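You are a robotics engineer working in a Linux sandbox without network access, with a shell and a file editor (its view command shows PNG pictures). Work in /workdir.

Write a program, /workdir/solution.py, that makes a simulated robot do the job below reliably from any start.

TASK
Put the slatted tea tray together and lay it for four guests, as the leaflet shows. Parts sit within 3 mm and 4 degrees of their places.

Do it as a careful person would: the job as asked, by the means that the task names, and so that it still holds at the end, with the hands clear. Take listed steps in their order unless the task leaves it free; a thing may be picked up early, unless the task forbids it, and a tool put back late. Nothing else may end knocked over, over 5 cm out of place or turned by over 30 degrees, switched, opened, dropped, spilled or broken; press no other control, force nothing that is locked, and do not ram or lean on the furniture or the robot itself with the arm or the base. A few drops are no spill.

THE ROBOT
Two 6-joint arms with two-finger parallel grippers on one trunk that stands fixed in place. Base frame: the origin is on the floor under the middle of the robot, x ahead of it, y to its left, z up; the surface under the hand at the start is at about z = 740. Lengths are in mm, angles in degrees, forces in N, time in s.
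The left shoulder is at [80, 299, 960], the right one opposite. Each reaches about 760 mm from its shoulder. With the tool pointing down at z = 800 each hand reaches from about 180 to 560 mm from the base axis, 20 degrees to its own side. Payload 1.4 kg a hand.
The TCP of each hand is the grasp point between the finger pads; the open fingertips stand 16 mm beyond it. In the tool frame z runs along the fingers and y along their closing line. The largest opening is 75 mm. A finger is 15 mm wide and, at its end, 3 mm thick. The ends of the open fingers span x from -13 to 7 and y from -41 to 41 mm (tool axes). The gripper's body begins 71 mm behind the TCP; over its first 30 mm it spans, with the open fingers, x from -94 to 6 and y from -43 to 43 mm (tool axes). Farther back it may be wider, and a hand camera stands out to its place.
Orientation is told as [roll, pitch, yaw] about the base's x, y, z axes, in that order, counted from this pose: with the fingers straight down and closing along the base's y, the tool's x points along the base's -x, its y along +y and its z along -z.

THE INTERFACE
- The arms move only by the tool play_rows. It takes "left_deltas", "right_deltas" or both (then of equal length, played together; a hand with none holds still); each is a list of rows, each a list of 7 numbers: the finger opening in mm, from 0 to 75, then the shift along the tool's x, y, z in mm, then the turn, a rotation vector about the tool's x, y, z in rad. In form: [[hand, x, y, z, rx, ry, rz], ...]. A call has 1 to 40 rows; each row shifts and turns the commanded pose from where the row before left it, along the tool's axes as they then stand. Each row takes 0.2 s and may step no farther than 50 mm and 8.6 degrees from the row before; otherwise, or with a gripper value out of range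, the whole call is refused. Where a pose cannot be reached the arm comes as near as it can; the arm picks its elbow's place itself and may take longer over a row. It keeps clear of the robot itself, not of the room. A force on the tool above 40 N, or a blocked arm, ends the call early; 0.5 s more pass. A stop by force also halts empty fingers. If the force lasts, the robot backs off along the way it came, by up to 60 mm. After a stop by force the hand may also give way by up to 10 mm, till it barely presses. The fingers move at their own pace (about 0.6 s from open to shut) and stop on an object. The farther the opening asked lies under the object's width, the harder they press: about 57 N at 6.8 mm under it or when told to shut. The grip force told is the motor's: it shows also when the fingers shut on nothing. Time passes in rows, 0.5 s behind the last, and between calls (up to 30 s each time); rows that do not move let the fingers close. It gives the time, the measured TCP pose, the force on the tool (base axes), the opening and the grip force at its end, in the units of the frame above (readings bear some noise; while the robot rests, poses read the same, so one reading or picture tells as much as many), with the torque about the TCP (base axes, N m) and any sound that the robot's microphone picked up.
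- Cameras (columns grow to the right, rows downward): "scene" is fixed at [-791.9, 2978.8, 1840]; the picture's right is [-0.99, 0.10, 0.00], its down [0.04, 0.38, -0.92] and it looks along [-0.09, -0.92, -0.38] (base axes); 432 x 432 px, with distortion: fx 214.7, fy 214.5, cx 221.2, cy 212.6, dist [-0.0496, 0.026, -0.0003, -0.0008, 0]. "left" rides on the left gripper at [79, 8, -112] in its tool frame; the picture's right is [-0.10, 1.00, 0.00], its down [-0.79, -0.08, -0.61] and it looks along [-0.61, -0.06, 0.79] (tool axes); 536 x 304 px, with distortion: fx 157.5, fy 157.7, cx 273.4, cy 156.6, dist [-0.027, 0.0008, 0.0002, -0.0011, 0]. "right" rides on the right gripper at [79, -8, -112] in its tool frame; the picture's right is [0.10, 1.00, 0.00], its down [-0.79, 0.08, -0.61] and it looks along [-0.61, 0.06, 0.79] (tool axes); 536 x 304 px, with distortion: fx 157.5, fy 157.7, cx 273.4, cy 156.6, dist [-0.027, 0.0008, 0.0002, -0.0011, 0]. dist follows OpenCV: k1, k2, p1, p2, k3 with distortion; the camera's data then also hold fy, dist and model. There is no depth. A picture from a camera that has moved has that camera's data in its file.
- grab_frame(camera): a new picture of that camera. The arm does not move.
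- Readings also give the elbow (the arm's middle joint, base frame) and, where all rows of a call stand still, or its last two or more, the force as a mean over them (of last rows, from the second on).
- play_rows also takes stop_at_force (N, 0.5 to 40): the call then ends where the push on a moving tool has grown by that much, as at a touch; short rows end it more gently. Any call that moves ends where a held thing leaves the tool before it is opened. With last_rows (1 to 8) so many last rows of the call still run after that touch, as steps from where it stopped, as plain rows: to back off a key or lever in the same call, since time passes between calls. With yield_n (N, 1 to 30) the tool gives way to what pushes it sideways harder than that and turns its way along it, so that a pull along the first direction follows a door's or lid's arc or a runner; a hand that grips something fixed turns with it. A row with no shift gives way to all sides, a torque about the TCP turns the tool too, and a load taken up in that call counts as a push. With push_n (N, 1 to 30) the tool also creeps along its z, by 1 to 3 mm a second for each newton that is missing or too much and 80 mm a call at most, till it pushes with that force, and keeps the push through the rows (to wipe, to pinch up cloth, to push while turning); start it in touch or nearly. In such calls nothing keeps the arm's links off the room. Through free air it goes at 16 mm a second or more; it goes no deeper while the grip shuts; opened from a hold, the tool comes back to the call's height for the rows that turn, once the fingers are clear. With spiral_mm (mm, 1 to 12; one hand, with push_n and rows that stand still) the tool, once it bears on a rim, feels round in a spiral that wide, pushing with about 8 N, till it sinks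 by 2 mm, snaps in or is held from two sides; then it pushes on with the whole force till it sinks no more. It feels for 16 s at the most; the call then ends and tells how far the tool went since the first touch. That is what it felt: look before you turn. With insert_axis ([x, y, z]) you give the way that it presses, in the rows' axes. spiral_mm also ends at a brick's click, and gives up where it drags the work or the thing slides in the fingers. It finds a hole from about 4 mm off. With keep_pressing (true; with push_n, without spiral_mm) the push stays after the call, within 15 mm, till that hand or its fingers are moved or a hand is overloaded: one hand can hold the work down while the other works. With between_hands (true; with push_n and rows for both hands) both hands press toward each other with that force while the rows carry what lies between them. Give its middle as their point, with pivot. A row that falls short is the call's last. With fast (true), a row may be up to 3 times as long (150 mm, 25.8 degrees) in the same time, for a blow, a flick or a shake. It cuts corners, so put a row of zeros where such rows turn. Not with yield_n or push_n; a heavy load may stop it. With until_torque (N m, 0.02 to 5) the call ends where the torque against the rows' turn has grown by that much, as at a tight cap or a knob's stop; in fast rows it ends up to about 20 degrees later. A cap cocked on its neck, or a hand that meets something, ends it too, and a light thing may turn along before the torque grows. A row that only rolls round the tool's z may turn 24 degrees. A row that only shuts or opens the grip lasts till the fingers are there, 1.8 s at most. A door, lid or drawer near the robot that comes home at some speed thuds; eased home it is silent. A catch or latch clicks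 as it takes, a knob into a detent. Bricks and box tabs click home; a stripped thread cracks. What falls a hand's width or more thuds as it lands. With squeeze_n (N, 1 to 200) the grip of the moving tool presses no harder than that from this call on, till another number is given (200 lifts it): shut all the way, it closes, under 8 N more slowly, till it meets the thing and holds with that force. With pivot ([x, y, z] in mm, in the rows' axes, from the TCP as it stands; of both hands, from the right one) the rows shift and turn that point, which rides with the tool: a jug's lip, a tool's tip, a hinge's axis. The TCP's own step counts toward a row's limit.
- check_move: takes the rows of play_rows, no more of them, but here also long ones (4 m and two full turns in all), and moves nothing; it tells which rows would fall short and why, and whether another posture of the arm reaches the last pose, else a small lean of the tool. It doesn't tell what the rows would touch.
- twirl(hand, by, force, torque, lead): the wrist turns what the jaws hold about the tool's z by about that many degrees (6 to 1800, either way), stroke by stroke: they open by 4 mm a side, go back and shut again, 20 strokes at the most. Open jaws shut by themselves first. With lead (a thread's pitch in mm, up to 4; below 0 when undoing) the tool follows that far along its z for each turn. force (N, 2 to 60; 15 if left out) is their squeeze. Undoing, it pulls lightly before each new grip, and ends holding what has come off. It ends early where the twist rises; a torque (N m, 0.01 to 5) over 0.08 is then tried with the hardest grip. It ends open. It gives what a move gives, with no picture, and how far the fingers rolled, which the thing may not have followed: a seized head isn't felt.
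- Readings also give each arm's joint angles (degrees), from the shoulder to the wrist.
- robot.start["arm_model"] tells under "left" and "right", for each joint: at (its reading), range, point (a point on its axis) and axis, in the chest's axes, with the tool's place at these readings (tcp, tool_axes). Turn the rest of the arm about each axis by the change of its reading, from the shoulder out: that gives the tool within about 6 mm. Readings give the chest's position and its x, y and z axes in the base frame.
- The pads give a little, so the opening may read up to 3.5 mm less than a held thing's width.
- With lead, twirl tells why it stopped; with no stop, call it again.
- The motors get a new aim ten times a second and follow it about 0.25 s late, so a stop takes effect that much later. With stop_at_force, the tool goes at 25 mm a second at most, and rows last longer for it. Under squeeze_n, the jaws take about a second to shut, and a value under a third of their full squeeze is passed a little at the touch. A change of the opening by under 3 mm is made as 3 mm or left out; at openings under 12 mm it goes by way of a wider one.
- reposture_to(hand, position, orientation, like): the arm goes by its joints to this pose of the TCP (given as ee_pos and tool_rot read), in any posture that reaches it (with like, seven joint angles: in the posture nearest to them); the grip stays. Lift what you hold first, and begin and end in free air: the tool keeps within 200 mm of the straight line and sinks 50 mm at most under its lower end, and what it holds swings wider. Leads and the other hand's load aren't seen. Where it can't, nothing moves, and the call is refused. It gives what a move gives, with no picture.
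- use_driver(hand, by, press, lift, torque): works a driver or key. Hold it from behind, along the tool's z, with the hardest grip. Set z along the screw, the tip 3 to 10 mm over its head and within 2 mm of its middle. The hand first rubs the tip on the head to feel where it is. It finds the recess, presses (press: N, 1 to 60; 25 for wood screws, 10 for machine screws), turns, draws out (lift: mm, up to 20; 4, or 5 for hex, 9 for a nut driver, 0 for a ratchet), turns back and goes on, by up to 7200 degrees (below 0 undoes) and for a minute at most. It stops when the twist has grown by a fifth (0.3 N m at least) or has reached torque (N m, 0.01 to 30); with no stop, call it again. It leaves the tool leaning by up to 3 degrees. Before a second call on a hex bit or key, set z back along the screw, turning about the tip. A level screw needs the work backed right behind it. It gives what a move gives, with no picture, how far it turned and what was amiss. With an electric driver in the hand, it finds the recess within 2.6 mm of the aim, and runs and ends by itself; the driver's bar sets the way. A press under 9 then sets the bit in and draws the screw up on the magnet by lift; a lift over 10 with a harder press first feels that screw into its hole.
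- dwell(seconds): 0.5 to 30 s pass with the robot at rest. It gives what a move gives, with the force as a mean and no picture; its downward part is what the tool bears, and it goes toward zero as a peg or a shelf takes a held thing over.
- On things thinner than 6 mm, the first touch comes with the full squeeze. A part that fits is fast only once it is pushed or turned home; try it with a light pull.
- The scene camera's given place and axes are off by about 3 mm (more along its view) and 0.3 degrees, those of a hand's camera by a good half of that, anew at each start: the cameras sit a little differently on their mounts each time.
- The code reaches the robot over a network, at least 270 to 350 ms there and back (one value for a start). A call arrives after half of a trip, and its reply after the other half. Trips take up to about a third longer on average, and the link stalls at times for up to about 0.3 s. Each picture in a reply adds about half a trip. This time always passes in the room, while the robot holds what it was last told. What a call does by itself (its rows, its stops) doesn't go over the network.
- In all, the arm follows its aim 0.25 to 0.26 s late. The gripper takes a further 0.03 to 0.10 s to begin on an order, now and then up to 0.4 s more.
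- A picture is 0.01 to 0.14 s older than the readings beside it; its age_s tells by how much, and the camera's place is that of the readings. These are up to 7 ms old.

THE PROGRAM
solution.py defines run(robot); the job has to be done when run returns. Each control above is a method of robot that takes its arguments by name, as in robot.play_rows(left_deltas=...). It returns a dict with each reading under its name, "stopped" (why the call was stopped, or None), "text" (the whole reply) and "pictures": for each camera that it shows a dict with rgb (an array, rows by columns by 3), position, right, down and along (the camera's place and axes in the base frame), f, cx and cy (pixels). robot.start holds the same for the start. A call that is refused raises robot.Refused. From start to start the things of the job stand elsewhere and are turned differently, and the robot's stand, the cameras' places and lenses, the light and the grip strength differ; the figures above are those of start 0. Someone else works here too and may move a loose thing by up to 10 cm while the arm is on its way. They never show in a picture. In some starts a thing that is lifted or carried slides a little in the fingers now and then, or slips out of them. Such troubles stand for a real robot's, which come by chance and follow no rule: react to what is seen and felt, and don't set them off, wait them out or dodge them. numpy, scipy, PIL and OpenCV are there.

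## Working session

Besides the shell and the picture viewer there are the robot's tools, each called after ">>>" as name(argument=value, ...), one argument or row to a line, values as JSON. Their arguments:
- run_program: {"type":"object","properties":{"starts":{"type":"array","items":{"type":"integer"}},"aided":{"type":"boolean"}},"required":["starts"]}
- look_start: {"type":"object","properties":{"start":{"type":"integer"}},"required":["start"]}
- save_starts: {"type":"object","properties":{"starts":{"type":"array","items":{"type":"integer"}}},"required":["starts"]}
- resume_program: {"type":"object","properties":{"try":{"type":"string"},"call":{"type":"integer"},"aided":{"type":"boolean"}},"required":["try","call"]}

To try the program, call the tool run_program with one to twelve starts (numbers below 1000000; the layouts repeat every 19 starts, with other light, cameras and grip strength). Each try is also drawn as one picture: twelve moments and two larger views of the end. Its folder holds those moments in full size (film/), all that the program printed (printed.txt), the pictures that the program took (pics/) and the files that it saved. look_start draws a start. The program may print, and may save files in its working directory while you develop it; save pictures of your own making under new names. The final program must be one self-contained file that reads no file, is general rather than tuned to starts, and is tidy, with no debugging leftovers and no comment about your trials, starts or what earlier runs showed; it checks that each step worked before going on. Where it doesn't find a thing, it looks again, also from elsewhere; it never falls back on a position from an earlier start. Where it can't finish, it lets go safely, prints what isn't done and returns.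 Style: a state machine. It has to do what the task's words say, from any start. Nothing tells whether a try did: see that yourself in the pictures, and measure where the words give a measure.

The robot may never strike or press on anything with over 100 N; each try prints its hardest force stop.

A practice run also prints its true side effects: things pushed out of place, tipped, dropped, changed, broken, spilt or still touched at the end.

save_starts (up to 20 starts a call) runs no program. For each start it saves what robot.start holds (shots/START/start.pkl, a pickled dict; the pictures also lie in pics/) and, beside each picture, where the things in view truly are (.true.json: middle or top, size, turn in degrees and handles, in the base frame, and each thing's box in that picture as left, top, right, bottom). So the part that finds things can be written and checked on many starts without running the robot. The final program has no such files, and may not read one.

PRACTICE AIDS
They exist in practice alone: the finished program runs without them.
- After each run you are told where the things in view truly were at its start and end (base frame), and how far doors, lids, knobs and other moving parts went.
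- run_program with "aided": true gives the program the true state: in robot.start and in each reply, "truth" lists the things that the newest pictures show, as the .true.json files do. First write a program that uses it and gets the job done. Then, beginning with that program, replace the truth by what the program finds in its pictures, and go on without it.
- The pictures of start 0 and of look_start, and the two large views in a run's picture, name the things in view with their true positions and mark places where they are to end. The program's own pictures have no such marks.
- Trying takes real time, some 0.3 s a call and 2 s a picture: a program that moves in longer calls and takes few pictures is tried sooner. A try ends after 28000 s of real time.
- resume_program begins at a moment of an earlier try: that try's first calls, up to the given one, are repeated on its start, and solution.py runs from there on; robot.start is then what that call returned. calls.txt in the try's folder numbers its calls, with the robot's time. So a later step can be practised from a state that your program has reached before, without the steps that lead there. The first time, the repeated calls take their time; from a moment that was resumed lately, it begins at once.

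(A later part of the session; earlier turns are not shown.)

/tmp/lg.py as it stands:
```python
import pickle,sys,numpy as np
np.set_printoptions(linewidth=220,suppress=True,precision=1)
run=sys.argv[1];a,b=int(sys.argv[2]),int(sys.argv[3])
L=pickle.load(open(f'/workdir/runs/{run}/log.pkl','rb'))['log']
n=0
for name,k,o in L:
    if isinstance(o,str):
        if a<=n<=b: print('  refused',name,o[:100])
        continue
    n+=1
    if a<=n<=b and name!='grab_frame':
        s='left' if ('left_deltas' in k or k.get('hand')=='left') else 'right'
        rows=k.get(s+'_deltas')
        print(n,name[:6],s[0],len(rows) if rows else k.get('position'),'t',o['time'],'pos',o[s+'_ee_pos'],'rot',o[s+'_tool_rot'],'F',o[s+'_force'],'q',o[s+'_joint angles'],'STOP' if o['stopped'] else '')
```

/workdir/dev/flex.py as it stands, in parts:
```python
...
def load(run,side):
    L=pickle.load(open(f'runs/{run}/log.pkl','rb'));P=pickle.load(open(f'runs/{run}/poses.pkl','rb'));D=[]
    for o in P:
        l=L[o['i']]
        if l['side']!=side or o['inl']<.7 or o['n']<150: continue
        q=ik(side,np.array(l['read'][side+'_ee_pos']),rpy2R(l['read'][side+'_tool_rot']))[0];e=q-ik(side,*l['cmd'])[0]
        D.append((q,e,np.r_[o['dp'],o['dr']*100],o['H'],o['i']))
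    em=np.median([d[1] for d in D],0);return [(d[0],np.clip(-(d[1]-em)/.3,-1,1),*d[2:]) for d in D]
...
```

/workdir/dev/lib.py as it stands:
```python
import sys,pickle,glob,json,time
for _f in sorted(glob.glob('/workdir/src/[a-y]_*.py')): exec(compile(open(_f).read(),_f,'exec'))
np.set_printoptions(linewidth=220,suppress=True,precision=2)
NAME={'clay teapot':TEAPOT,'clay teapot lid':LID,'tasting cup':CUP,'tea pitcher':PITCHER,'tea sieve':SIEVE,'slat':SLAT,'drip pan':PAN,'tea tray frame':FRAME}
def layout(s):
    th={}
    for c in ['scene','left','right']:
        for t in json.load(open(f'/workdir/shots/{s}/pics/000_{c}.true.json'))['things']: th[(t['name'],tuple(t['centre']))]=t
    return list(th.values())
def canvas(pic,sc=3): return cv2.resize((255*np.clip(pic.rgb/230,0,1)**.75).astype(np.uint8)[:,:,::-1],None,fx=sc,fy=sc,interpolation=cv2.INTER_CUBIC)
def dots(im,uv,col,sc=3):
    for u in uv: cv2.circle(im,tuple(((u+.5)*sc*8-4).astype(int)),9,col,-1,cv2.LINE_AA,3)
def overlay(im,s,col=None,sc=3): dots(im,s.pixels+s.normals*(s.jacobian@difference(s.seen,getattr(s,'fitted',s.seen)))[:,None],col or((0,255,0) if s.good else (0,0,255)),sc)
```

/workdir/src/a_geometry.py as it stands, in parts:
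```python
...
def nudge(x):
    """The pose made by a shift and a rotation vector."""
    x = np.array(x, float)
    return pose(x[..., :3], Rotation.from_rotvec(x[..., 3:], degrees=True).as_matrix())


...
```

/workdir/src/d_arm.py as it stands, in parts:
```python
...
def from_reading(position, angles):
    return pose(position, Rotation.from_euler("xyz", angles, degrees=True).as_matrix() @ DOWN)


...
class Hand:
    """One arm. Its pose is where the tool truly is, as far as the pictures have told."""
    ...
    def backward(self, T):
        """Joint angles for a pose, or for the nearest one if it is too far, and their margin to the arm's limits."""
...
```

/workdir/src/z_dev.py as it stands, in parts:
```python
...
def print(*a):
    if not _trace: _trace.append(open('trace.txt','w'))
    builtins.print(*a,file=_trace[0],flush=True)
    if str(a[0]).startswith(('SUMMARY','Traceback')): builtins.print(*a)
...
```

```bash
cd /workdir; cat src/f_planner.py
```

```text
# ----------------------------------------------------------------------------------------------------------- planner

FINGERTIP = 16.0
TILTS = (-30, -20, -10, 0, 10, 20, 30, 38, 45, 50, 54, 58, 61)
ALL_ROUND = np.arange(0, 360, 15)
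STAGING_COST, TIPS_BACK = 30.0, 27.0
TRUNK = ((160, 400, 885), (120, 380, 1030))
GUARDED = np.array([(x, y, -71.0) for x in (-94, 6) for y in (-43, 43)] + [(6.5, y, FINGERTIP) for y in (-41, 41)])
GUARD_FRONT = np.array([177] * 4 + [165] * 2)


class Grips:
    """A family of ways to hold a shape, as tool poses in its axes; those of one kind differ only by its symmetry.

    The pads touch the shape at the height `contact`, `depth` above the fingertips. Lifted by `entry` they are clear of it.
    With a skew (twist, roll, shift) the hand comes in at another pose, and the part gives way as the fingers close.
    """

    def __init__(self, shape, width, opening, contact, depth, squeeze, headings, offsets=(0,), skews=((0, 0, 0),),
                 tilts=TILTS, cost=0.0):
        self.width, self.opening, self.release, self.squeeze = width, opening, width + (2 if shape is SLAT else 9), squeeze
        self.entry, self.least_cost = shape.height - contact + depth + 7, cost
        yaw, tilt, offset, skew = (grid.ravel() for grid in np.meshgrid(headings, tilts, offsets, range(len(skews))))
        twist, roll, shift = np.array(skews, float)[skew].T
        dip = np.maximum(0, depth * np.cos(np.radians(tilt)) + 5.5 * np.abs(np.sin(np.radians(tilt))) - depth)
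        spot = flat(0, 0, contact + dip, yaw) @ flat(offset, 0, 0)
        tool = pose(R=turn(1, -tilt) @ DOWN) @ flat(0, 0, depth - FINGERTIP)
        held, approach = spot @ tool, spot @ flat(0, shift, 0, twist) @ pose(R=turn(0, roll)) @ tool
        closed, wide = (np.vstack([Gripper(sign).cloud(gap) for sign in (-1, 1)]) for gap in (width + 9, opening))
        tips = apply(approach, wide[wide[:, 2] > 10])[..., 2].min(1)
        approach = raised(approach, np.where(roll != 0, 0.3 - tips, 0))

        def clear(T, cloud, lifts):
            points = np.vstack([apply(raised(T, lift), cloud) for lift in lifts])
            return shape.distance(points[points[:, 2] < shape.height + 3]).min(initial=9) > 2

        fits = np.array([clear(a, closed, (0, 12, 24)) and clear(b, wide, (0, 12, 24)) for a, b in zip(held, approach)])
        self.held, self.approach = held[fits], approach[fits]
        self.cost = (cost + 0.35 * np.abs(tilt) + 0.008 * tilt ** 2 + 0.2 * np.abs(offset) + 0.2 * np.maximum(offset, 0)
                     + 0.5 * np.abs(twist) + 0.3 * np.abs(shift))[fits]
        kinds = np.c_[yaw % (shape.period or 1), tilt, offset][fits]
        _, self.samples, self.kind = np.unique(kinds, axis=0, return_index=True, return_inverse=True)

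    def best_of_kind(self, costs):
        best = np.full(len(self.samples), np.inf)
        np.minimum.at(best, self.kind, costs)
        return best[self.kind]


class Pinches:
    """Ways to hold a part that has fallen over: from all round some lines through it, each the y axis of a pose. As the
    tool can lean only so far, the part still leans by `left` when it is set down."""
    least_cost = 50.0

    def __init__(self, shape, width, opening, squeeze, lines):
        self.width, self.opening, self.release, self.squeeze = width, opening, opening, squeeze
        self.entry = 50
        tilt, depth = (grid.ravel() for grid in np.meshgrid(np.arange(0, 360, 9), (4, 9)))
        held = (lines[:, None] @ pose(R=turn(1, tilt)) @ flat(0, 0, depth - FINGERTIP)).reshape(-1, 4, 4)
        cloud = Gripper(1).cloud(width + 12)
        fits = shape.distance(apply(held, cloud[cloud[:, 2] > -80])).min(1) > 2
        self.held = self.approach = held[fits]
        self.left = np.maximum(90 * self.held[:, 2, 1] ** 2, 180 - lean(self.held) - np.where(self.held[:, 2, 0] < 0, 53, 35))
        self.cost = self.least_cost + self.left + 60 * (self.left > TIPS_BACK) + np.tile(9 - depth, len(lines))[fits]


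def either_way(*angles):
    return sorted({(base + sign * angle) % 360 for base in (0, 180) for sign in (-1, 1) for angle in angles})


# The first family of each shape is the one to set it in its place with; the others only fetch it from an awkward spot.
GRIPS = {
    PAN: [Grips(PAN, 6, 30, 17, 8, 45, (0, 180), (-16, 0))],
    SLAT: [Grips(SLAT, 30, 46, 10, 6, 40, (90, 270), (-60, -30, 0, 25, 50)),
           Grips(SLAT, 30, 46, 10, 6, 40, (90, 270), (-45, 0, 45), [(0, r, s * r) for r in (-10, 10) for s in (0, -0.45)],
                 (-20, 0, 20), 25),
           Grips(SLAT, 30, 62, 10, 6, 40, (90, 270), (-62, -30, 0), [(t, 0, 0) for t in (-30, -15, 15, 30)], TILTS[3:11], 20)],
    TEAPOT: [Grips(TEAPOT, 57, 75, 20, 10, 25, either_way(0, 15, 30, 40, 48, 55, 62)),
             Grips(TEAPOT, 42, 58, 52, 7, 30, ALL_ROUND, tilts=TILTS[3:], cost=15),
             Grips(TEAPOT, 7.5, 36, 36, 12, 45, (0, 180), (-46,), [(t, 0, 0) for t in (-20, -10, 0, 10, 20)], TILTS[3:], 20)],
    PITCHER: [Grips(PITCHER, 56, 75, 22, 10, 25, either_way(0, 15, 30, 45, 60)),
              Grips(PITCHER, 50, 70, 54, 8, 30, either_way(0, 15, 30, 45, 60), tilts=TILTS[7:], cost=10)],
    SIEVE: [Grips(SIEVE, 58, 75, 24.5, 8, 15, ALL_ROUND)],
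    LID: [Grips(LID, 12, 34, 23.5, 6, 18, ALL_ROUND)],
    CUP: [Grips(CUP, 47.5, 75, 30.5, 11, 16, ALL_ROUND),
          Grips(CUP, 47.5, 75, 30.5, 7, 16, ALL_ROUND, tilts=TILTS[8:], cost=10)]}
UPWARDS = pose(R=turn(0, np.array([90, -90])))
PINCHES = {
    PAN: [],
    SLAT: [Pinches(SLAT, 12, 34, 40, np.vstack([flat(x, y, 6) @ UPWARDS for x in (-9, 9) for y in (-25, 0, 25)]))],
    TEAPOT: [Pinches(TEAPOT, 57, 75, 25, np.vstack([flat(0, 0, 20, ALL_ROUND), flat(0, 0, 28.5, ALL_ROUND[::3]) @ UPWARDS[0]]))],
    PITCHER: [Pinches(PITCHER, 56, 75, 25, flat(0, 0, 22, ALL_ROUND))],
    SIEVE: [Pinches(SIEVE, 57, 75, 15, flat(0, 0, 21, ALL_ROUND)), Pinches(SIEVE, 36, 56, 15, flat(0, 0, 7, ALL_ROUND))],
    LID: [Pinches(LID, 42, 64, 15, flat(0, 0, 9, ALL_ROUND)), Pinches(LID, 31, 56, 15, flat(0, 0, 3, ALL_ROUND))],
    CUP: [Pinches(CUP, 47, 75, 16, flat(0, 0, 29, ALL_ROUND)), Pinches(CUP, 43, 70, 16, flat(0, 0, 17, ALL_ROUND))]}


def sole(shape):
    """A sparse grid over the shape's footprint."""
    return np.unique(((shape.skin / 8).round() * 8).clip(shape.skin.min(0), shape.skin.max(0)) * (1, 1, 0), axis=0)


def symmetries(shape):
    return flat(0, 0, 0, np.arange(0, 360, shape.period or 10))


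def grown(heights, margin):
    return cv2.dilate(heights, cv2.getStructuringElement(cv2.MORPH_ELLIPSE, (2 * margin // GRID + 1,) * 2))


def trunk_depth(points):
    """How deep the points reach into the room that the robot's trunk may take up."""
    x, y, z = np.moveaxis(points, -1, 0)
    return np.max([np.minimum.reduce([front - x, side - np.abs(y), top - z]) for front, side, top in TRUNK], axis=(0, -1))


def trunk_margin(hand, q):
    """How far the gripper stays out of the zone in which the robot guards its trunk."""
    x, y, z = np.moveaxis(apply(hand.forward(q), GUARDED), -1, 0)
    return np.maximum.reduce([x - GUARD_FRONT, np.abs(y) - 420, z - 897]).min(-1)


class Plan(NamedTuple):
    """How to take a part, and the pose to leave it in: its place, a spot on the table, or none that is known yet."""
    cost: float = np.inf
    hand: Hand = None
    grips: Grips = None
    grip: int = 0
    spot: np.ndarray = None


def cheapest(*plans):
    return min(plans, key=lambda plan: plan.cost)


class Planner:
    """Chooses grips and routes over a height map of the table, from which the part in question is left out."""

    def __init__(self, world, part=None):
        self.world, self.part = world, part
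        parts, trunk = relief(other for other in world.known() if part is None or part not in (other, other.parent)), relief(())
        for x, y, z in TRUNK:
            rows, columns = cells_under(np.array([(x, -y), (x, y)]), GRID)
            trunk[:rows[0], columns[0]:columns[1]] = z
        leaflet = cv2.resize(world.leaflet(), parts.shape[::-1], interpolation=cv2.INTER_NEAREST) + TABLE
        self.tops = {margin: np.maximum(leaflet, grown(np.maximum(parts, trunk), margin)) for margin in (0, 4, 10, 20)}
        self.tops["passing"] = np.maximum(grown(parts, 20) + 18, leaflet)
        self.tops["tall"] = cv2.dilate(np.maximum(trunk, leaflet), np.ones((31, 31))) + 10

    def depths(self, points, *margins):
        """How deep the points reach under the things on the table, when these are grown by each margin."""
        cells = cells_under(points, GRID)
        return [(self.tops[margin][cells] - points[..., 2]).max(-1) for margin in margins]

    def reach_costs(self, hand, tools):
        """How near each pose takes the arm to the ends of its joints, or to where the robot guards its trunk."""
        q, margin = hand.joints_for(tools)
        above, upper_margin = hand.joints_for(raised(tools, GRIPS[self.part.shape][0].entry + 15))
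        margin = np.minimum.reduce([margin, upper_margin + 1, trunk_margin(hand, q) + 2, trunk_margin(hand, above) + 2])
        stretched = np.maximum(0, 38 - np.minimum(q, above)[..., 2])
        return np.where(margin > 3, 0.6 * np.maximum(0, 25 - margin) + 4 * np.maximum(0, 13 - margin) + 8 * stretched, np.inf)

    def costs(self, hand, tools, opening):
        """What speaks against each tool pose: the arm's limits, and things close to the gripper."""
        costs = self.reach_costs(hand, tools)
        near = np.flatnonzero(costs < np.inf)
        cloud = hand.gripper.cloud(opening)
        tips, body = (apply(tools[near], cloud[which]) for which in (cloud[:, 2] > -12, cloud[:, 2] <= -12))
        if self.part.shape is SLAT and opening < GRIPS[SLAT][0].opening:
            tips[..., 2] += 10 * (tips[..., 2] > TABLE + 25)
        (touch, close, loose), (hit, beside) = self.depths(tips, 0, 4, 10), self.depths(body, 10, 20)
        costs[near] += np.where((touch > 0) | (hit > -4), np.inf,
                                25 * (close > 0) + 6 * (loose > 0) + 2 * np.maximum(0, hit + 12) + 5 * (beside > -10))
        return costs

    def pick_opening(self, grips):
        in_pocket = self.part.shape is SLAT and TABLE + FRAME.ledge_top - 8 < self.part.pose[2, 3] < TABLE + FRAME.height - 3
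        return grips.release + 1 if in_pocket and lean(self.part.pose) < 15 else grips.opening

    def pick_costs(self, hand, grips, at, opening):
        costs = self.costs(hand, at @ grips.approach, opening) + grips.cost
        if isinstance(grips, Pinches):
            costs += 80 * np.abs((at @ grips.held)[:, 2, 1]) + 0.2 * (180 - lean(at @ grips.held))
            near, cloud = costs < np.inf, hand.gripper.cloud(opening - 6)
            coming = inverse(at) @ raised(at @ grips.held[near, None], np.array([8, 16, 28, 40]))
            costs[near] += 50 * (self.part.shape.distance(apply(coming, cloud[cloud[:, 2] > -45])) < 0).any((1, 2))
        elif grips.least_cost:
            swung = apply(at @ grips.approach @ inverse(grips.held), sole(self.part.shape)) * (1, 1, 0) + at[2, 3] * UP
            costs += 40 * (self.depths(swung, 4)[0] > 3)
        return costs

    def place_costs(self, hand, grips, at):
        """For each grip, the cost of the best way to set the part down at a pose with it."""
        return grips.best_of_kind(self.costs(hand, at @ grips.held, grips.release))

    def picks(self, grips, banned):
        """For each hand, the cost of taking the part with each grip."""
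        picks = {hand: self.pick_costs(hand, grips, self.part.resting, self.pick_opening(grips)) for hand in self.world.hands}
        for hand, family, grip in banned:
            picks[hand][grip if family is grips else []] += 60
        return picks

    def plan(self, target, banned=(), direct=True):
        leaning = lean(self.part.pose)
        best = self.plan_upright(target, banned, direct) if leaning < 45 else Plan()
        for grips in PINCHES[self.part.shape] if best.cost == np.inf and leaning > 10 else ():
            best = cheapest(best, *(Plan(costs.min(), hand, grips, costs.argmin()) for hand, costs in self.picks(grips, banned).items()))
        return best

    def plan_upright(self, target, banned, direct):
        families, hands, best = GRIPS[self.part.shape], self.world.hands, Plan()
        main = families[0]
        places = {hand: self.place_costs(hand, main, target) + main.cost + 60 * (lean(main.held) < 149) for hand in hands}
        onward = min((costs + main.cost).min() for costs in places.values())
        for grips in families:
            if grips.least_cost + STAGING_COST * (grips is not main) > best.cost:
                continue
            picks = self.picks(grips, banned)
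            for hand in hands if grips is main and direct else ():
                costs = picks[hand] + places[hand]
                best = cheapest(best, Plan(costs.min(), hand, grips, costs.argmin(), target))
            for hand in hands:
                if picks[hand].min() + STAGING_COST + onward < best.cost:
                    best = cheapest(best, self.staging(hand, grips, picks[hand], places))
        return best

    def free_spots(self):
        """Poses at which the part would stand on bare table, well clear of the others."""
        shape, world = self.part.shape, self.world
        x, y, z = world.cells[::3, ::3][world.work_area()[::3, ::3]].T
        spots = flat(x[:, None], y[:, None], z[:, None], np.arange(0, shape.period or 1, 30)).reshape(-1, 4, 4)
        footprint = apply(spots, sole(shape)[::1 + len(sole(shape)) // 100])
        return spots[(self.depths(footprint, 20)[0] < 1) & world.work_area()[cells_under(footprint, CELL)].all(-1)]

    def staging(self, hand, grips, picks, places):
        """The best plan that leaves the part on the table, from where some hand can take it on to the target."""
        main, spots, best = GRIPS[self.part.shape][0], self.free_spots(), Plan()
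        if not len(spots):
            return best
        rough, onward = np.full((2, len(spots)), np.inf)
        for k in np.argsort(picks)[:6]:
            tools = spots[:, None] @ grips.held[grips.kind == grips.kind[k]][::1 if self.part.shape.period else 3]
            rough = np.minimum(rough, picks[k] + self.reach_costs(hand, tools).min(1))
        for other, costs in places.items():
            costs = costs + main.cost
            for k in np.argsort(costs + 0.01 * np.cos(np.arange(len(costs))))[:6]:
                onward = np.minimum(onward, costs[k] + self.reach_costs(other, spots @ main.held[k]))
        haul = 0.03 * length(spots[:, :2, 3] - self.part.pose[:2, 3])
        rough += onward + haul + STAGING_COST
        for tried, i in enumerate(np.argsort(rough)[:200]):
            if rough[i] >= best.cost or tried > 30 and best.cost < np.inf:
                break
            there = picks + self.place_costs(hand, grips, spots[i])
            rest = min((self.pick_costs(other, main, spots[i], main.opening) + costs).min() for other, costs in places.items())
            best = cheapest(best, Plan(there.min() + rest + haul[i] + STAGING_COST, hand, grips, there.argmin(), spots[i]))
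        return best

    def spot_for(self, hand, opening):
        """A pose on the table for the held part: upright, or so nearly that it tips upright; else lying as it is, but
        where it can be taken better; else as nearly upright as it can be."""
        shape, held, best = self.part.shape, inverse(self.part.local), (np.inf, None)
        spots, fingers = self.free_spots(), apply(held, hand.gripper.cloud(opening))
        if not shape.period == 360:
            spots = (spots[:, None] @ symmetries(shape)[::1 if shape.period else 3]).reshape(-1, 4, 4)
        lefts = np.unique(np.maximum(0, 180 - lean(held) - np.array([61, 53, 45, 35])))
        attitudes, lying = [nudge(np.r_[0, 0, 0, unit(np.cross(held[:3, 2], -UP)) * left]) for left in lefts], pose(R=self.part.pose[:3, :3])
        for attitude in attitudes + [lying]:
            penalty = 100 if attitude is lying else 2 * lean(attitude) + 300 * (lean(attitude) > TIPS_BACK + 3)
            penalty += 600 * max(0, abs((attitude @ held)[2, 1]) - 0.45)
            if penalty > best[0] or not len(spots):
                continue
            x, y, _ = attitude[:3, :3] @ shape.middle
            lowest = min(apply(attitude, shape.extremes)[:, 2].min(), apply(attitude, fingers)[:, 2].min() - 2)
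            poses = spots @ flat(-x, -y, -lowest) @ attitude
            costs = self.costs(hand, poses @ held, opening) + penalty + 0.03 * length(poses[:, :2, 3] - self.part.pose[:2, 3])
            if attitude is lying:
                costs[costs < np.inf] += self.righting_costs(poses[costs < np.inf], lying)
            best = min(best, (costs.min(), poses[costs.argmin()]), key=lambda option: option[0])
        return best[1]

    def righting_costs(self, poses, attitude):
        """The cost of taking a part that lies at each of some poses so that it can be stood up."""
        costs = np.full(len(poses), np.inf)
        for grips, hand in product(PINCHES[self.part.shape], self.world.hands):
            tools = attitude @ grips.held
            own = grips.cost + 80 * np.abs(tools[:, 2, 1]) + np.where((grips.left < TIPS_BACK) & (lean(tools) > 125), 0, np.inf)
            for k in np.argsort(own)[:min(5, (own < np.inf).sum())]:
                costs = np.minimum(costs, own[k] + self.costs(hand, poses @ grips.held[k], grips.opening))
        return costs

    def turn_for(self, hand, target, opening):
        """The turn of the held part, among those that look alike, with which it is best set down; None if there is none."""
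        turns = symmetries(self.part.shape)
        tools = target @ turns @ inverse(self.part.local)
        costs = self.costs(hand, tools, opening) + 0.02 * np.abs(hand.joints_for(tools)[0][:, 5])
        return turns[costs.argmin()] if costs.min() < np.inf else None

    def viewpoint(self, hand, point, height, spin=0.0):
        """The tool pose from which the camera best sees a point from about this height; None if there is none."""
        towards = np.degrees(np.arctan2(*(point - hand.shoulder)[1::-1]))
        tilt, swerve, rise = (grid.ravel() for grid in np.meshgrid(np.arange(-20, 51, 10), (-30, 0, 30), (0, 40, 80)))
        R = turn(2, towards + spin + swerve) @ turn(1, -tilt) @ DOWN
        ray = R @ unit(np.array([-0.3, 0, 1]))
        tools = pose(point + ray * ((height + rise) / ray[:, 2])[:, None] - R @ hand.mount[:3, 3], R)
        clear = self.depths(apply(tools, hand.gripper.cloud(WIDE_OPEN)), 20)[0] < -20
        costs = np.where(clear & (hand.joints_for(tools)[1] > 15), np.abs(tilt) + np.abs(swerve) + 0.5 * rise, np.inf)
        return tools[costs.argmin()] if costs.min() < np.inf else None

    def route(self, hand, target):
        """Joint readings that lead to a tool pose: up, across as low as is safe for a load that may swing, and down."""
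        def joints(T):
            return within_limits(hand.joints_for(T)[0])

        points = hand.gripper.cloud(hand.opening or hand.width)
        if self.part is not None and self.part.parent is hand:
            load = apply(self.part.local, np.vstack([sole(self.part.shape), self.part.shape.extremes]))
            points = np.vstack([points, load, *apply(pose(R=turn(1, np.array([-15, 15]))), load)])
        end, distance, best = joints(target), length(target[:3, 3] - hand.pose[:3, 3]), (np.inf, None)
        share = np.linspace(0, 1, 3 + int(np.abs(end - hand.q).max() / 1.5 + distance / 20))
        direct = hand.pose_at(hand.q + share[:, None] * (end - hand.q))
        allowed = max(-8, trunk_depth(apply(direct[[0, -1]], points)).max() + 2)
        inward = unit((hand.shoulder - direct[:, :3, 3]) * (1, 1, 0)) * np.sin(np.pi * share)[:, None] ** 0.7
        for bow, bearing in ((0, 0), (50, 0), (50, 180), (60, 90), (60, 270), (110, 0), (110, 180), (130, 90), (130, 270)):
            if 0.5 * bow >= best[0]:
                break
            base, lift = pose(bow * inward @ turn(2, bearing)) @ direct, np.zeros(len(share))
            for _ in range(5):
                way = joints(raised(base, lift))
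                swept = apply(hand.pose_at(way), points)
                lacking, near = self.depths(swept, "passing", "tall")
                lacking = np.maximum(lacking, 30.0 * ((trunk_margin(hand, way) < 1) | (trunk_depth(swept) > allowed)))
                if lacking.max() < 3:
                    break
                lift = np.maximum(lift, lift + lacking)
                lift = np.minimum(np.maximum.accumulate(lift), np.maximum.accumulate(lift[::-1])[::-1])
            cost = lift.max() + 0.5 * bow + 150 * (near > 0).mean()
            if lacking.max() < 10 and cost < best[0]:
                up, down = (joints(raised(base[i], lift[i] * np.linspace(0, 1, 5))) for i in (0, -1))
                best = cost, np.vstack([up[1:], way, down[::-1]])
        if best[1] is None:
            raise Trouble("there is no clear way")
        return best[1]
```

```bash
cd /workdir; awk '/^ *[0-9]+s/{t=$1+0} (t>=1718 && t<=1790) || (t>=2478 && t<=2530)' runs/028_start113/trace.txt | cut -c1-200; python3 /tmp/lg.py 028_start113 1183 1215;  python3 /tmp/lg.py 028_start113 1608 1630
```

```text
  1718s reach cup 4 left fam 0 at [630.6 696.8 740. ] lean 0 tilt 58 to ('table', array([455., 555.]))
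   1185 l see  1  P0.98   grasp [79.7  7.7 41.6  0.1  0.8  0.8]
  1722s grasp 
   1187 l see  1  P0.67   grasp [32.8  5.4 16.8 -0.2 -1.2  0.6]
   1190 l see  0  -- ['cup']  grasp [36.8  0.5 12.  -0.1 -1.1  0.2]
grasp: the cup is not where it was
  1731s recover 
   1192 l see  0  -- ['cup'] 
  1732s search 
   1194 l see  0  -- ['cup'] 
   1196 l see  0  -- ['cup'] 
   1198 l see  0  -- ['cup'] 
   1200 l see  0  -- ['cup'] 
   1202 l see  0  -- ['cup'] 
  1746s reach cup 4 left fam 0 at [627.8 697.2 740. ] lean 0 tilt 58 to ('table', array([455., 555.]))
   1204 l see  1  P0.96   grasp [84.6  2.3 68.7 -0.1 -1.8 -0.6]
  1754s grasp 
   1206 l see  1  P0.91   grasp [56.   1.1 44.2  0.  -2.1 -0.1]
   1209 l see  1  P0.89   grasp [49.5 -1.2 42.1  0.2 -2.5 -0.4]
grasp: the cup is not where it was
  1765s recover 
   1211 l see  1  P0.96  
  1766s reach cup 4 left fam 1 at [630.  700.7 739.9] lean 0 tilt 58 to ('table', array([455., 555.]))
   1213 l see  1  P0.98   grasp [86.8 -2.7 66.9  0.3 -1.4 -0.2]
  1770s grasp 
   1215 l see  1  P0.91   grasp [58.5 -0.5 38.2  0.1 -1.  -0. ]
   1218 l see  1  P0.93   grasp [43.7 -1.9 39.2  0.2 -2.9 -0.5]
grasp: the cup is not where it was
  1780s recover 
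   1220 l see  0  --  
  1784s reach cup 4 left fam 1 at [630.4 700.9 739.9] lean 0 tilt 58 to ('table', array([455., 555.]))
   1222 l see  1  P0.98   grasp [85.   3.6 65.6 -0.1 -1.4  0. ]
  1788s grasp 
   1224 l see  1  P0.86   grasp [52.4  1.6 42.2 -0.2 -2.   0. ]
   1227 l see  1  P0.93   grasp [52.7  0.  41.   0.  -1.8  0.3]
grasp: the cup is not where it was
  2478s reach cup 4 left fam 0 at [334.9 133.  740. ] lean 0 tilt 0 to ('cup 4', array([350.6, 271.3]))
   1611 l see  1  P1.00   grasp [ 31.2 -13.8  79.9   2.2   7.1   2. ] M[334.7 132.9 756. ] L0 T[351.0, 119.0, 756.0] -83.0 0
  2485s grasp 
   1613 l see  1  P1.00   grasp [ 33.2 -14.4  41.5   2.7   6.8   0.8] M[334.7 132.9 756. ] L0 T[351.0, 119.0, 756.0] -83.0 0
   1616 l see  1  P1.00   grasp [ 33.7 -15.7  43.2   2.7   6.7   1.4] M[334.7 132.9 756. ] L0 T[351.0, 119.0, 756.0] -83.0 0
grasp: the cup is not where it was
  2494s recover 
   1618 l see  2F P1.00   M[334.6 133.  756. ] L0 T[351.0, 119.0, 756.0] -83.0 0
  2498s reach cup 4 left fam 0 at [334.6 133.  740. ] lean 0 tilt 0 to ('cup 4', array([350.4, 271.3]))
   1620 l see  1  P1.00   grasp [ 35.1 -10.4  84.6   1.1   7.2   1.5] M[334.5 132.9 756. ] L0 T[351.0, 119.0, 756.0] -83.0 0
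  2501s grasp 
   1622 l see  1  P1.00   grasp [35.1 -6.8 42.6  1.   7.   1.1] M[334.5 132.9 756.1] L0 T[351.0, 119.0, 756.0] -83.0 0
   1625 l see  1  P1.00   grasp [37.2 -6.  42.1  0.8  7.4  1.2] M[334.5 132.9 756.1] L0 T[351.0, 119.0, 756.0] -83.0 0
grasp: the cup is not where it was
  2510s recover 
   1627 l see  1  P1.00   M[334.5 132.9 756.1] L0 T[351.0, 119.0, 756.0] -83.0 0
  2514s reach cup 4 left fam 0 at [334.5 132.9 740.1] lean 0 tilt 0 to ('cup 4', array([350.4, 271.3]))
   1629 l see  1  P1.00   grasp [35.5 -0.4 81.7 -0.6  7.   1.5] M[334.4 132.9 756.1] L0 T[351.0, 119.0, 756.0] -83.0 0
  2516s grasp 
   1631 l see  1  P1.00   grasp [33.   0.4 42.4 -0.6  6.9  1.5] M[334.4 132.9 756.1] L0 T[351.0, 119.0, 756.0] -83.0 0
   1634 l see  1  P1.00   grasp [34.5  2.1 42.1 -0.9  6.9  1.3] M[334.3 132.8 756.1] L0 T[351.0, 119.0, 756.0] -83.0 0
grasp: the cup is not where it was
  2525s recover 
   1636 l see  1  P1.00   M[334.3 132.8 756.1] L0 T[351.0, 119.0, 756.0] -83.0 0
  2529s reach cup 4 left fam 0 at [334.3 132.8 740.1] lean 0 tilt 0 to ('cup 4', array([350.3, 271.3]))
   1638 l see  1  P1.00   grasp [35.3  9.9 82.9 -2.5  6.7  1.5] M[334.2 132.8 756.1] L0 T[351.0, 119.0, 756.0] -83.0 0
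1184 play_r l 13 t 1722.5 pos [666.1, 677.5, 890.0] rot [0.6, -65.3, 26.2] F [-10.9, -7.8, 0.2] q [-33.1, 67.8, 0.0, 42.7, 4.4, 84.3, -2.9] 
1186 play_r l 10 t 1725.9 pos [667.6, 681.5, 837.9] rot [0.5, -63.3, 25.9] F [-7.8, -6.1, 0.9] q [-33.4, 74.8, 0.0, 38.9, 3.2, 83.8, -3.4] 
1188 play_r l 4 t 1728.1 pos [669.3, 683.7, 846.0] rot [0.8, -63.3, 25.4] F [8.9, 6.2, -2.0] q [-33.4, 75.7, 0.0, 35.4, 5.8, 83.6, -3.6] 
1189 play_r l 8 t 1730.6 pos [671.2, 686.8, 840.6] rot [1.1, -63.6, 25.4] F [5.4, 3.1, -0.9] q [-33.5, 77.8, 0.0, 32.6, 6.3, 83.7, -3.7] 
1191 repost l [661.3, 680.5, 910.2] t 1732.3 pos [663.9, 680.6, 914.0] rot [1.3, -64.4, 25.1] F [10.7, 7.2, 1.9] q [-33.4, 68.0, 0.0, 36.1, 11.7, 83.8, -3.6] 
1193 play_r l 12 t 1736.1 pos [523.7, 604.6, 1014.7] rot [1.5, -44.9, 18.3] F [6.1, 3.8, 2.8] q [-35.5, 34.7, 0.0, 60.1, 41.3, 79.5, -12.3] 
1195 play_r l 4 t 1738.3 pos [449.6, 679.3, 1020.6] rot [3.7, -44.6, 13.9] F [0.3, 0.0, 1.8] q [-48.4, 34.7, 0.0, 57.9, 46.6, 69.8, -25.4] 
1197 play_r l 6 t 1741.0 pos [490.7, 629.9, 998.0] rot [-0.6, -36.3, 37.7] F [-7.5, -6.1, -4.3] q [-37.6, 39.9, 0.0, 51.2, 52.5, 89.5, 0.1] 
1199 play_r l 6 t 1743.7 pos [524.7, 520.5, 975.4] rot [-2.5, -32.5, 51.2] F [3.7, 3.0, -0.3] q [-23.4, 36.4, 0.0, 60.4, 52.7, 102.3, 23.8] 
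1201 play_r l 6 t 1746.3 pos [512.4, 473.1, 1005.5] rot [-2.5, -43.8, 37.1] F [7.2, 3.4, 2.3] q [-18.6, 17.6, 0.0, 86.4, 33.0, 100.2, 13.4] 
1203 play_r l 11 t 1753.9 pos [652.6, 670.3, 908.8] rot [-1.5, -62.5, 40.0] F [-9.5, -6.9, -0.7] q [-30.7, 63.2, 0.0, 45.2, 9.3, 96.7, 4.3] 
1205 play_r l 13 t 1757.9 pos [657.2, 676.6, 872.5] rot [-2.2, -62.4, 40.9] F [-6.7, -5.4, -0.3] q [-31.0, 67.9, 0.0, 44.2, 5.6, 96.6, 4.6] 
1207 play_r l 7 t 1760.7 pos [657.3, 677.0, 881.6] rot [-1.8, -63.0, 40.5] F [4.2, 2.7, 0.9] q [-31.0, 67.1, 0.0, 44.2, 6.0, 96.7, 4.3] 
1208 play_r l 15 t 1764.6 pos [655.9, 677.4, 865.2] rot [-1.4, -62.0, 40.2] F [-7.8, -5.5, 1.3] q [-31.1, 68.5, 0.0, 44.4, 5.4, 96.6, 4.3] 
1210 repost l [645.9, 671.0, 934.8] t 1766.2 pos [646.3, 670.2, 923.2] rot [-1.3, -61.3, 40.0] F [-2.5, -1.7, -1.3] q [-30.9, 61.7, 0.0, 43.7, 13.4, 96.7, 4.4] 
1212 play_r l 4 t 1769.5 pos [651.0, 674.4, 913.9] rot [-1.7, -63.0, 40.7] F [-3.0, -2.1, 1.2] q [-31.0, 62.9, 0.0, 45.0, 9.4, 97.0, 4.4] 
1214 play_r l 14 t 1773.7 pos [658.9, 678.0, 874.3] rot [-2.3, -63.4, 41.1] F [-9.5, -5.6, 0.8] q [-31.0, 67.8, 0.0, 44.6, 4.4, 96.7, 4.5] 
1609 play_r r 21 t 2478.2 pos [193.9, -508.0, 1002.1] rot [3.2, 1.4, -61.9] F [1.6, -3.1, 1.7] q [-59.8, 5.4, 0.0, 94.2, 81.6, 86.7, 2.1] 
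1610 play_r l 31 t 2485.3 pos [342.7, 75.8, 864.8] rot [7.9, -8.9, -122.5] F [-0.6, 0.5, 1.1] q [41.9, 17.4, 0.0, 110.8, 42.5, 82.6, -79.4] 
1612 play_r l 10 t 2488.8 pos [339.6, 68.8, 826.4] rot [8.4, -8.5, -123.6] F [-1.1, 0.6, 2.2] q [43.2, 21.6, 0.0, 115.0, 33.6, 83.2, -79.2] 
1614 play_r l 6 t 2491.4 pos [342.5, 68.5, 835.2] rot [8.7, -8.2, -123.4] F [0.4, -0.8, 0.8] q [43.1, 20.8, 0.0, 113.8, 35.3, 83.5, -79.1] 
1615 play_r l 11 t 2494.5 pos [341.6, 68.5, 828.1] rot [8.4, -8.3, -123.0] F [0.5, -1.1, 2.1] q [43.1, 21.7, 0.0, 114.4, 34.1, 83.4, -78.7] 
1617 play_r l 11 t 2498.1 pos [361.7, 67.4, 940.1] rot [13.6, -8.5, -123.3] F [-0.3, -0.4, -2.9] q [41.4, 12.3, 0.0, 100.5, 52.5, 83.7, -80.1] 
1619 play_r l 5 t 2500.7 pos [346.1, 75.2, 869.0] rot [6.2, -10.4, -107.8] F [-0.8, 0.1, 2.2] q [41.2, 19.2, 0.0, 107.2, 43.8, 83.0, -65.4] 
1621 play_r l 11 t 2504.3 pos [341.1, 69.3, 826.7] rot [6.1, -10.2, -108.3] F [0.0, -0.6, 2.2] q [42.5, 23.4, 0.0, 111.9, 34.8, 83.3, -64.7] 
1623 play_r l 6 t 2506.8 pos [340.9, 70.5, 831.4] rot [5.8, -10.1, -108.4] F [1.3, -2.2, 0.3] q [42.4, 23.0, 0.0, 111.3, 36.3, 83.2, -64.9] 
1624 play_r l 11 t 2509.9 pos [341.0, 68.6, 826.2] rot [5.9, -10.4, -108.2] F [-0.1, -0.1, 2.1] q [42.5, 23.7, 0.0, 111.6, 35.0, 83.1, -64.5] 
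1626 play_r l 11 t 2513.5 pos [362.0, 68.2, 937.5] rot [10.9, -11.6, -108.3] F [-0.7, -0.1, -2.7] q [40.7, 14.7, 0.0, 97.6, 53.1, 83.6, -65.6] 
1628 play_r l 5 t 2516.1 pos [346.1, 76.3, 865.1] rot [3.5, -11.3, -92.4] F [-3.3, 2.1, 0.8] q [40.3, 21.2, 0.0, 105.0, 44.0, 83.3, -51.2] 
1630 play_r l 11 t 2519.7 pos [343.6, 72.5, 825.2] rot [3.4, -11.2, -92.6] F [0.4, 0.1, 1.1] q [41.1, 25.5, 0.0, 109.0, 35.9, 83.4, -50.7] 
```

```bash
cd /workdir; sed -n 1,40p dev/replay.py; sed -n 1,30p dev/off.py; cat build.py
```

```text
# run the world model over an exploration log
from lib import *
class Fake:
    def __init__(s,st): s.start=st
def report(W,truth):
    E=[];pairs=[]
    for p in W.known():
        ts=[t for t in truth if NAME.get(t['name']) is p.shape]
        if not ts: continue
        t=min(ts,key=lambda t:length(np.array(t['centre'][:2])-p.pose[:2,3]));pairs.append((p,t))
    A=np.array([p.pose[:2,3] for p,t in pairs]);B=np.array([t['centre'][:2] for p,t in pairs]);a,b=A-A.mean(0),B-B.mean(0);th=np.degrees(np.arctan2((a[:,0]*b[:,1]-a[:,1]*b[:,0]).sum(),(a*b).sum()));r=a@turn(2,th)[:2,:2].T-b
    return f'gauge {(A.mean(0)-B.mean(0)).round(0)} {th:.1f} '+' '.join(f"{p.shape.name[:3]}{'!' if p.lost else ''}:{length(e):.1f}"+(f"/{wrap(heading(p.pose)+th-t['yaw'],p.shape.period):.0f}" if p.shape.period else '') for (p,t),e in zip(pairs,r))
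def draw(W,pic,hand):
    im=canvas(pic)
    for p in W.known():
        s=Sighting(p.shape,inverse(hand.camera)@p.pose);s.trace(pic,[(a,inverse(b)) for a,b in W.scene(hand,[p])]);dots(im,s.pixels,(0,255,0) if p.in_view else (0,0,255) if p.lost else (255,128,0))
    return np.ascontiguousarray(im[::-1,::-1])
if __name__=='__main__':
    run=sys.argv[1];s=int(run.split('start')[1]);L=pickle.load(open(f'runs/{run}/log.pkl','rb'));st=pickle.load(open(f'shots/{s%19}/start.pkl','rb'));H={k:Hand(Fake(st),k) for k in('left','right')};W=World(list(H.values()));show=[int(a) for a in sys.argv[3:]];ims=[]
    for i,l in enumerate(L[:int(sys.argv[2])]):
        h=H[l['side']];q=h.q;h.read(l['read']);h.passed([q,h.q]);t0=time.time();pic=W.look(h,l['pic']);truth=layout(s)
        if i in show: ims.append(draw(W,pic,h))
        print(i,l['side'][0],l['tag'][:6],f'{time.time()-t0:.1f}s',len(W.known()),sum(p.in_view for p in W.parts),[p.shape.name for p in W.known() if p.lost],h.errors[WANDER].round(1),report(W,truth) if i<4 or i%12==0 else '')
    print(report(W,truth));print(H['left'].errors,H['right'].errors,sep='\n')
    if ims: cv2.imwrite('v/a.png',np.vstack(ims))
# offline state at a logged look
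from runlib import *
from plan import Fake
_st=pickle.load(open('/workdir/shots/8/start.pkl','rb'))
def at_look(R,n,held=None):
    l=R.looks[n];H={k:Hand(Fake(_st),k) for k in('left','right')};W=World(list(H.values()));h=H[l['side']]
    h.read([c[2] for c in R.calls[:n] if l['side']+'_ee_pos' in c[2]][-1]);h.mount=l['mount'];h.errors[OFFSET]=difference(h.pose,l['cam']@inverse(l['mount']));h.width=l['width']
    W.covariance*=0.02
    for sh,T,v,lost in R.parts(n):
        p=[p for p in W.of(sh) if p.local is None][0];p.local,p.in_view,p.misses,p.hits=T,v,int(lost),3;W.forget(p,np.arange(6),[.7,.7,.2,.2,.2,1])
    if held:
        p=min([p for p in W.of(held) if p.local is not None],key=lambda p:length(p.pose[:3,3]-h.pose[:3,3]));W.attach(p,h)
    pic=R.pic(n);h.picture=lambda shot=None:pic
    return W,h,pic
def show(W,h,pic,sc=2,label=''):
    im=canvas(pic,sc)
    for p in W.known():
        s=Sighting(p.shape,inverse(h.camera)@p.pose);s.trace(pic,[(a,inverse(b)) for a,b in W.scene(h,[p])]);dots(im,s.pixels,(0,255,0) if p.in_view else (0,0,255) if p.lost else (255,128,0),sc)
    im=np.ascontiguousarray(im[::-1,::-1]);cv2.putText(im,str(label),(5,20),0,.7,(0,255,255),2);return im
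import glob,sys
files=sorted(glob.glob('/workdir/src/[a-y]_*.py'))+([] if 'final' in sys.argv else ['/workdir/src/z_dev.py'])+(['/workdir/src/zz_drop.txt'] if 'drop' in sys.argv else [])
open('/workdir/solution.py','w').write('\n'.join(open(f).read().rstrip()+'\n' for f in files))
```

```bash
cd /workdir; cat > dev/lag.py <<'E'
# commanded joints rebuilt from a log: lag = read - commanded
import pickle,sys,glob
sys.path.insert(0,'/workdir/dev')
from lib import *
class Fake:
    def __init__(s,st): s.start=st
_st=pickle.load(open('/workdir/shots/8/start.pkl','rb'))
H={k:Hand(Fake(_st),k) for k in('left','right')}
def lags(run):
    L=pickle.load(open(f'/workdir/runs/{run}/log.pkl','rb'))['log'];n=0;aim={};out=[]
    for name,k,o in L:
        if isinstance(o,str): continue
        n+=1
        if name=='grab_frame': continue
        s='left' if ('left_deltas' in k or k.get('hand')=='left') else 'right';h=H[s];qmin=None
        if name=='reposture_to': aim[s]=from_reading(k['position'],k['orientation']);path=[aim[s]]
        else:
            path=[]
            for r in k[s+'_deltas']: aim[s]=aim[s]@nudge(np.r_[r[1:4],np.degrees(r[4:])]);path.append(aim[s])
        qs=h.backward(np.array(path))[0];q=h.backward(from_reading(o[s+'_ee_pos'],o[s+'_tool_rot']))[0]
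        out.append(dict(n=n,name=name,side=s,q=q,cmd=qs[-1],low=qs.min(0),stop=bool(o['stopped']),t=o['time'],text=o['text'],F=o[s+'_force']))
        if o['stopped']: aim[s]=from_reading(o[s+'_ee_pos'],o[s+'_tool_rot'])
    return out
if __name__=='__main__':
    np.set_printoptions(linewidth=220,suppress=True,precision=1)
    if len(sys.argv)>2:
        for r in lags(sys.argv[1]):
            if int(sys.argv[2])<=r['n']<=int(sys.argv[3]): print(r['n'],r['name'][:4],r['side'][0],'cmd',r['cmd'],'lag',r['q']-r['cmd'],'low',r['low'][2:4],'STOP'*r['stop'],'LIM'*('joints allow' in r['text']))
    else:
        for d in sorted(glob.glob('/workdir/runs/'+sys.argv[1]+'*')):
            R=lags(d.split('/')[-1]);A=np.array([r['q']-r['cmd'] for r in R if not r['stop'] and r['name']=='play_rows'])
            print(d[-12:],'p1',np.percentile(A,1,0),'p99',np.percentile(A,99,0),'lowq3',sum(r['low'][2]<33 for r in R),'stops',sum(r['stop'] for r in R))
E
cd dev; python3 lag.py 028; python3 lag.py 027; python3 lag.py 028_start113 866 880;  python3 lag.py 028_start113 917 928; python3 lag.py 028_start113 1180 1215
```

```text
028_start112 p1 [-0.5 -1.8 -1.3 -1.  -0.7 -0.5] p99 [0.4 1.5 1.8 1.7 1.  0.9] lowq3 1 stops 0
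028_start113 p1 [ -0.9  -2.1  -4.1 -10.9  -1.1  -1. ] p99 [0.6 7.  5.6 1.8 3.1 0.8] lowq3 47 stops 9
028_start114 p1 [-0.4 -1.8 -1.4 -0.8 -0.8 -0.5] p99 [0.4 1.7 1.1 1.7 0.8 0.6] lowq3 1 stops 0
028_start115 p1 [-0.5 -1.5 -0.8 -1.  -0.8 -0.6] p99 [0.4 1.4 1.4 1.6 0.6 0.6] lowq3 0 stops 0
028_start116 p1 [-0.4 -1.8 -1.  -1.3 -0.7 -0.6] p99 [0.4 1.4 2.  1.5 0.7 0.7] lowq3 2 stops 1
028_start117 p1 [-0.5 -1.6 -1.3 -1.  -1.1 -0.5] p99 [0.3 1.9 1.8 1.7 0.7 0.7] lowq3 24 stops 0
028_start118 p1 [-0.4 -1.4 -1.1 -0.9 -0.7 -0.8] p99 [0.4 1.6 1.  1.6 0.8 0.6] lowq3 0 stops 1
028_start123 p1 [-0.5 -1.7 -1.3 -1.2 -0.7 -0.5] p99 [0.4 1.7 2.2 1.3 0.6 0.6] lowq3 1 stops 1
028_start125 p1 [-0.4 -1.6 -0.9 -1.4 -0.6 -0.6] p99 [0.5 1.4 2.5 1.6 0.8 0.6] lowq3 0 stops 0
028_start127 p1 [-0.5 -1.3 -1.2 -0.9 -0.7 -0.7] p99 [0.5 1.5 1.3 1.5 0.5 0.6] lowq3 0 stops 0
028_start144 p1 [-0.4 -1.3 -1.4 -0.9 -0.6 -0.5] p99 [0.5 1.6 1.2 2.  0.7 0.6] lowq3 2 stops 0
028_start146 p1 [-0.4 -1.5 -0.9 -0.9 -0.8 -0.6] p99 [0.4 1.4 1.2 1.8 0.6 0.6] lowq3 0 stops 1
027_start100 p1 [-0.5 -1.5 -1.4 -0.9 -0.5 -0.7] p99 [0.7 1.6 1.4 1.4 0.8 0.6] lowq3 0 stops 0
027_start101 p1 [-0.3 -1.8 -1.  -1.2 -0.7 -0.7] p99 [0.5 1.3 2.  1.5 0.8 0.7] lowq3 0 stops 0
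027_start102 p1 [-0.4 -1.6 -1.4 -0.9 -0.7 -0.5] p99 [0.5 1.6 1.7 1.7 0.8 0.8] lowq3 0 stops 0
027_start103 p1 [-0.5 -1.4 -1.9 -1.1 -0.8 -0.8] p99 [0.4 1.7 1.6 1.5 0.7 0.5] lowq3 3 stops 0
027_start104 p1 [-0.5 -1.5 -1.3 -1.  -0.7 -0.4] p99 [0.4 1.6 1.7 1.8 0.9 0.8] lowq3 1 stops 0
027_start105 p1 [-0.5 -1.5 -0.9 -1.1 -0.7 -0.6] p99 [0.5 1.4 1.4 1.5 0.7 0.6] lowq3 1 stops 1
027_start106 p1 [-0.5 -1.8 -1.4 -1.  -0.6 -0.7] p99 [0.5 1.7 1.9 2.7 0.7 0.6] lowq3 1 stops 0
027_start107 p1 [-1.5 -2.6 -1.4 -1.7 -0.5 -0.5] p99 [0.4 1.5 3.3 1.9 1.  1.1] lowq3 0 stops 0
027_start108 p1 [-0.7 -1.5 -1.1 -0.9 -0.7 -1.2] p99 [0.6 1.4 2.  1.7 0.7 0.5] lowq3 0 stops 0
027_start109 p1 [-0.5 -1.7 -0.9 -1.2 -0.7 -0.5] p99 [0.4 1.5 2.3 1.8 0.7 0.7] lowq3 0 stops 0
027_start110 p1 [-0.4 -1.7 -1.1 -1.2 -0.6 -0.7] p99 [0.3 1.4 1.9 1.5 0.7 0.4] lowq3 0 stops 0
027_start111 p1 [-0.4 -1.5 -1.4 -0.7 -0.7 -0.7] p99 [0.5 1.5 1.3 2.  0.9 0.7] lowq3 0 stops 0
867 play l cmd [  3.8  68.3  43.9  61.8  88.9 -29.3] lag [-0.1 -0.3 -0.  -0.   0.1 -0.1] low [43.9 61.8]  LIM
868 play l cmd [  3.8  65.6  37.6  69.1  88.9 -29.3] lag [-0.2  0.5  1.7 -1.2  0.  -0.2] low [37.6 63.9]  LIM
870 play l cmd [ -0.9  61.1  23.7  86.4  89.3 -13.6] lag [  0.5   1.9   6.3 -17.6  -0.2  -0.9] low [23.7 71. ] STOP LIM
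871 repo l cmd [ -0.3  63.   30.   68.9  89.  -14.6] lag [-0.   0.7  1.2 -0.2 -0.   0. ] low [30.  68.9] STOP 
872 repo l cmd [ -0.3  64.   25.9  73.6  89.  -14.5] lag [-0.1  0.9  4.1 -4.7 -0.  -0.1] low [25.9 73.6] STOP 
874 play l cmd [-25.4  18.5 118.7  37.   89.5  74.6] lag [ 0.2 -2.2 -0.1 -0.3 -0.5 -0.2] low [32.6 37. ]  LIM
876 play l cmd [-23.9  20.9 119.8  34.5  90.   76. ] lag [-0.5 -2.5 -0.6 -0.1 -0.8 -0.2] low [119.4  34. ]  LIM
878 play l cmd [-23.8  18.8 118.1  36.6  89.8  75.1] lag [-0.3 -1.   0.7 -0.8 -0.6  0.4] low [118.1  33.4]  LIM
879 play l cmd [-24.1  20.  120.1  34.8  89.8  75. ] lag [-0.  -1.9 -0.6 -1.1 -0.6  0.2] low [119.5  33.8]  LIM
917 play l cmd [-25.   11.2 111.9  52.1  89.5  75.1] lag [ 0.1 -1.   1.  -1.  -0.9  0. ] low [111.9  46.9]  LIM
919 play l cmd [-16.4  66.3  26.7  82.8  96.7 -36.3] lag [ -0.4  -1.3   2.6 -13.   -1.    2. ] low [26.5 53.4] STOP LIM
920 repo l cmd [-16.9  65.   29.2  69.7  95.7 -34.4] lag [-0.1  0.3  0.9 -0.1 -0.1 -0.1] low [29.2 69.7]  
921 repo l cmd [-16.8  60.9  23.7  80.7  95.7 -34.3] lag [ -0.2   2.8   8.1 -12.2   0.   -0. ] low [23.7 80.7] STOP 
923 play l cmd [ -12.3   72.9   31.5   67.5   99.8 -105.6] lag [-0.2 -1.8  1.  -0.  -0.3  0.3] low [29.3 65.7]  LIM
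925 play l cmd [ -12.3   73.8   38.    59.4   98.8 -104.6] lag [ 0.3  3.4 -5.7  9.7  2.4  0.2] low [23.7 59.4] STOP LIM
926 repo l cmd [ -12.    77.2   32.3   69.1  101.2 -104.4] lag [ 0.1 -1.   0.2 -0.5 -0.3 -0.1] low [32.3 69.1]  
927 repo l cmd [ -11.8   67.7   33.8   76.   100.9 -104.4] lag [-0.   1.7 -1.9 -3.4 -0.  -0. ] low [33.8 76. ]  
1180 play l cmd [-17.3   1.1 115.6  59.5  80.9  87. ] lag [ 0.   4.6  4.7 -9.9  0.   0.2] low [115.6  54.1]  LIM
1182 play l cmd [-31.6   7.   94.7  32.4  90.2   0.1] lag [ 0.4  0.9  6.4 -8.2 -0.8  0.9] low [94.7 32.4]  LIM
1184 play l cmd [-33.5  63.6  44.1   8.5  83.9  -4. ] lag [ 0.5  4.1 -1.4 -4.1  0.4  1.2] low [44.1  8.5]  LIM
1186 play l cmd [-33.9  68.7  45.6   3.9  83.5  -4.6] lag [ 0.5  6.2 -6.8 -0.6  0.3  1.2] low [41.4  3.9]  LIM
1188 play l cmd [-33.9  68.1  42.7   6.4  83.4  -4.5] lag [ 0.5  7.6 -7.4 -0.5  0.2  0.9] low [38.4  6.4]  LIM
1189 play l cmd [-34.   69.   42.7   5.5  84.1  -4.6] lag [  0.5   8.7 -10.    0.7  -0.3   1. ] low [34.3  5.5]  LIM
1191 repo l cmd [-33.5  67.8  36.6  12.2  83.8  -3.6] lag [ 0.1  0.1 -0.5 -0.5 -0.   0. ] low [36.6 12.2]  
1193 play l cmd [-35.8  33.3  61.6  41.8  79.1 -12.8] lag [ 0.3  1.4 -1.7 -0.4  0.3  0.5] low [35.2 16.8]  LIM
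1195 play l cmd [-48.4  35.3  59.3  45.7  69.4 -25.8] lag [ 0.1 -0.6 -1.3  0.8  0.5  0.4] low [58.3 45.7]  LIM
1197 play l cmd [-37.4  41.4  49.3  53.8  89.8   0.5] lag [-0.2 -1.4  1.8 -1.1 -0.4 -0.4] low [49.3 50. ]  LIM
1199 play l cmd [-23.3  35.9  59.9  52.9 102.8  24.1] lag [-0.1  0.5  0.5 -0.1 -0.5 -0.3] low [50.5 52.9]  LIM
1201 play l cmd [-18.4  16.8  87.   32.5 100.   13. ] lag [-0.3  0.8 -0.6  0.6  0.2  0.5] low [62.2 32.5]  LIM
1203 play l cmd [-30.8  63.   45.3   8.   96.4   4.1] lag [ 0.2  0.1 -0.1  1.4  0.4  0.3] low [45.3  8. ]  LIM
1205 play l cmd [-31.2  68.2  44.8   3.8  96.4   4.7] lag [ 0.2 -0.3 -0.8  2.   0.2 -0.1] low [43.7  3.8]  LIM
1207 play l cmd [-31.2  67.9  44.8   5.3  96.5   3.9] lag [ 0.3 -0.9 -0.6  0.6  0.2  0.4] low [42.6  5.3]  LIM
1208 play l cmd [-31.2  68.9  44.7   4.5  96.4   3.9] lag [ 0.1 -0.4 -0.5  0.9  0.3  0.4] low [42.4  4.5]  LIM
1210 repo l cmd [-31.   60.9  43.2  14.1  96.7   4.3] lag [ 0.1  0.8  0.5 -0.6 -0.1  0. ] low [43.2 14.1]  
1212 play l cmd [-31.   64.   45.4   8.7  97.2   4.7] lag [ 0.  -1.1 -0.3  0.7 -0.2 -0.3] low [42.8  8.7]  LIM
1214 play l cmd [-31.   68.2  45.    3.6  96.5   4.7] lag [ 0.  -0.3 -0.5  0.8  0.2 -0.1] low [43.5  3.6]  LIM
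```

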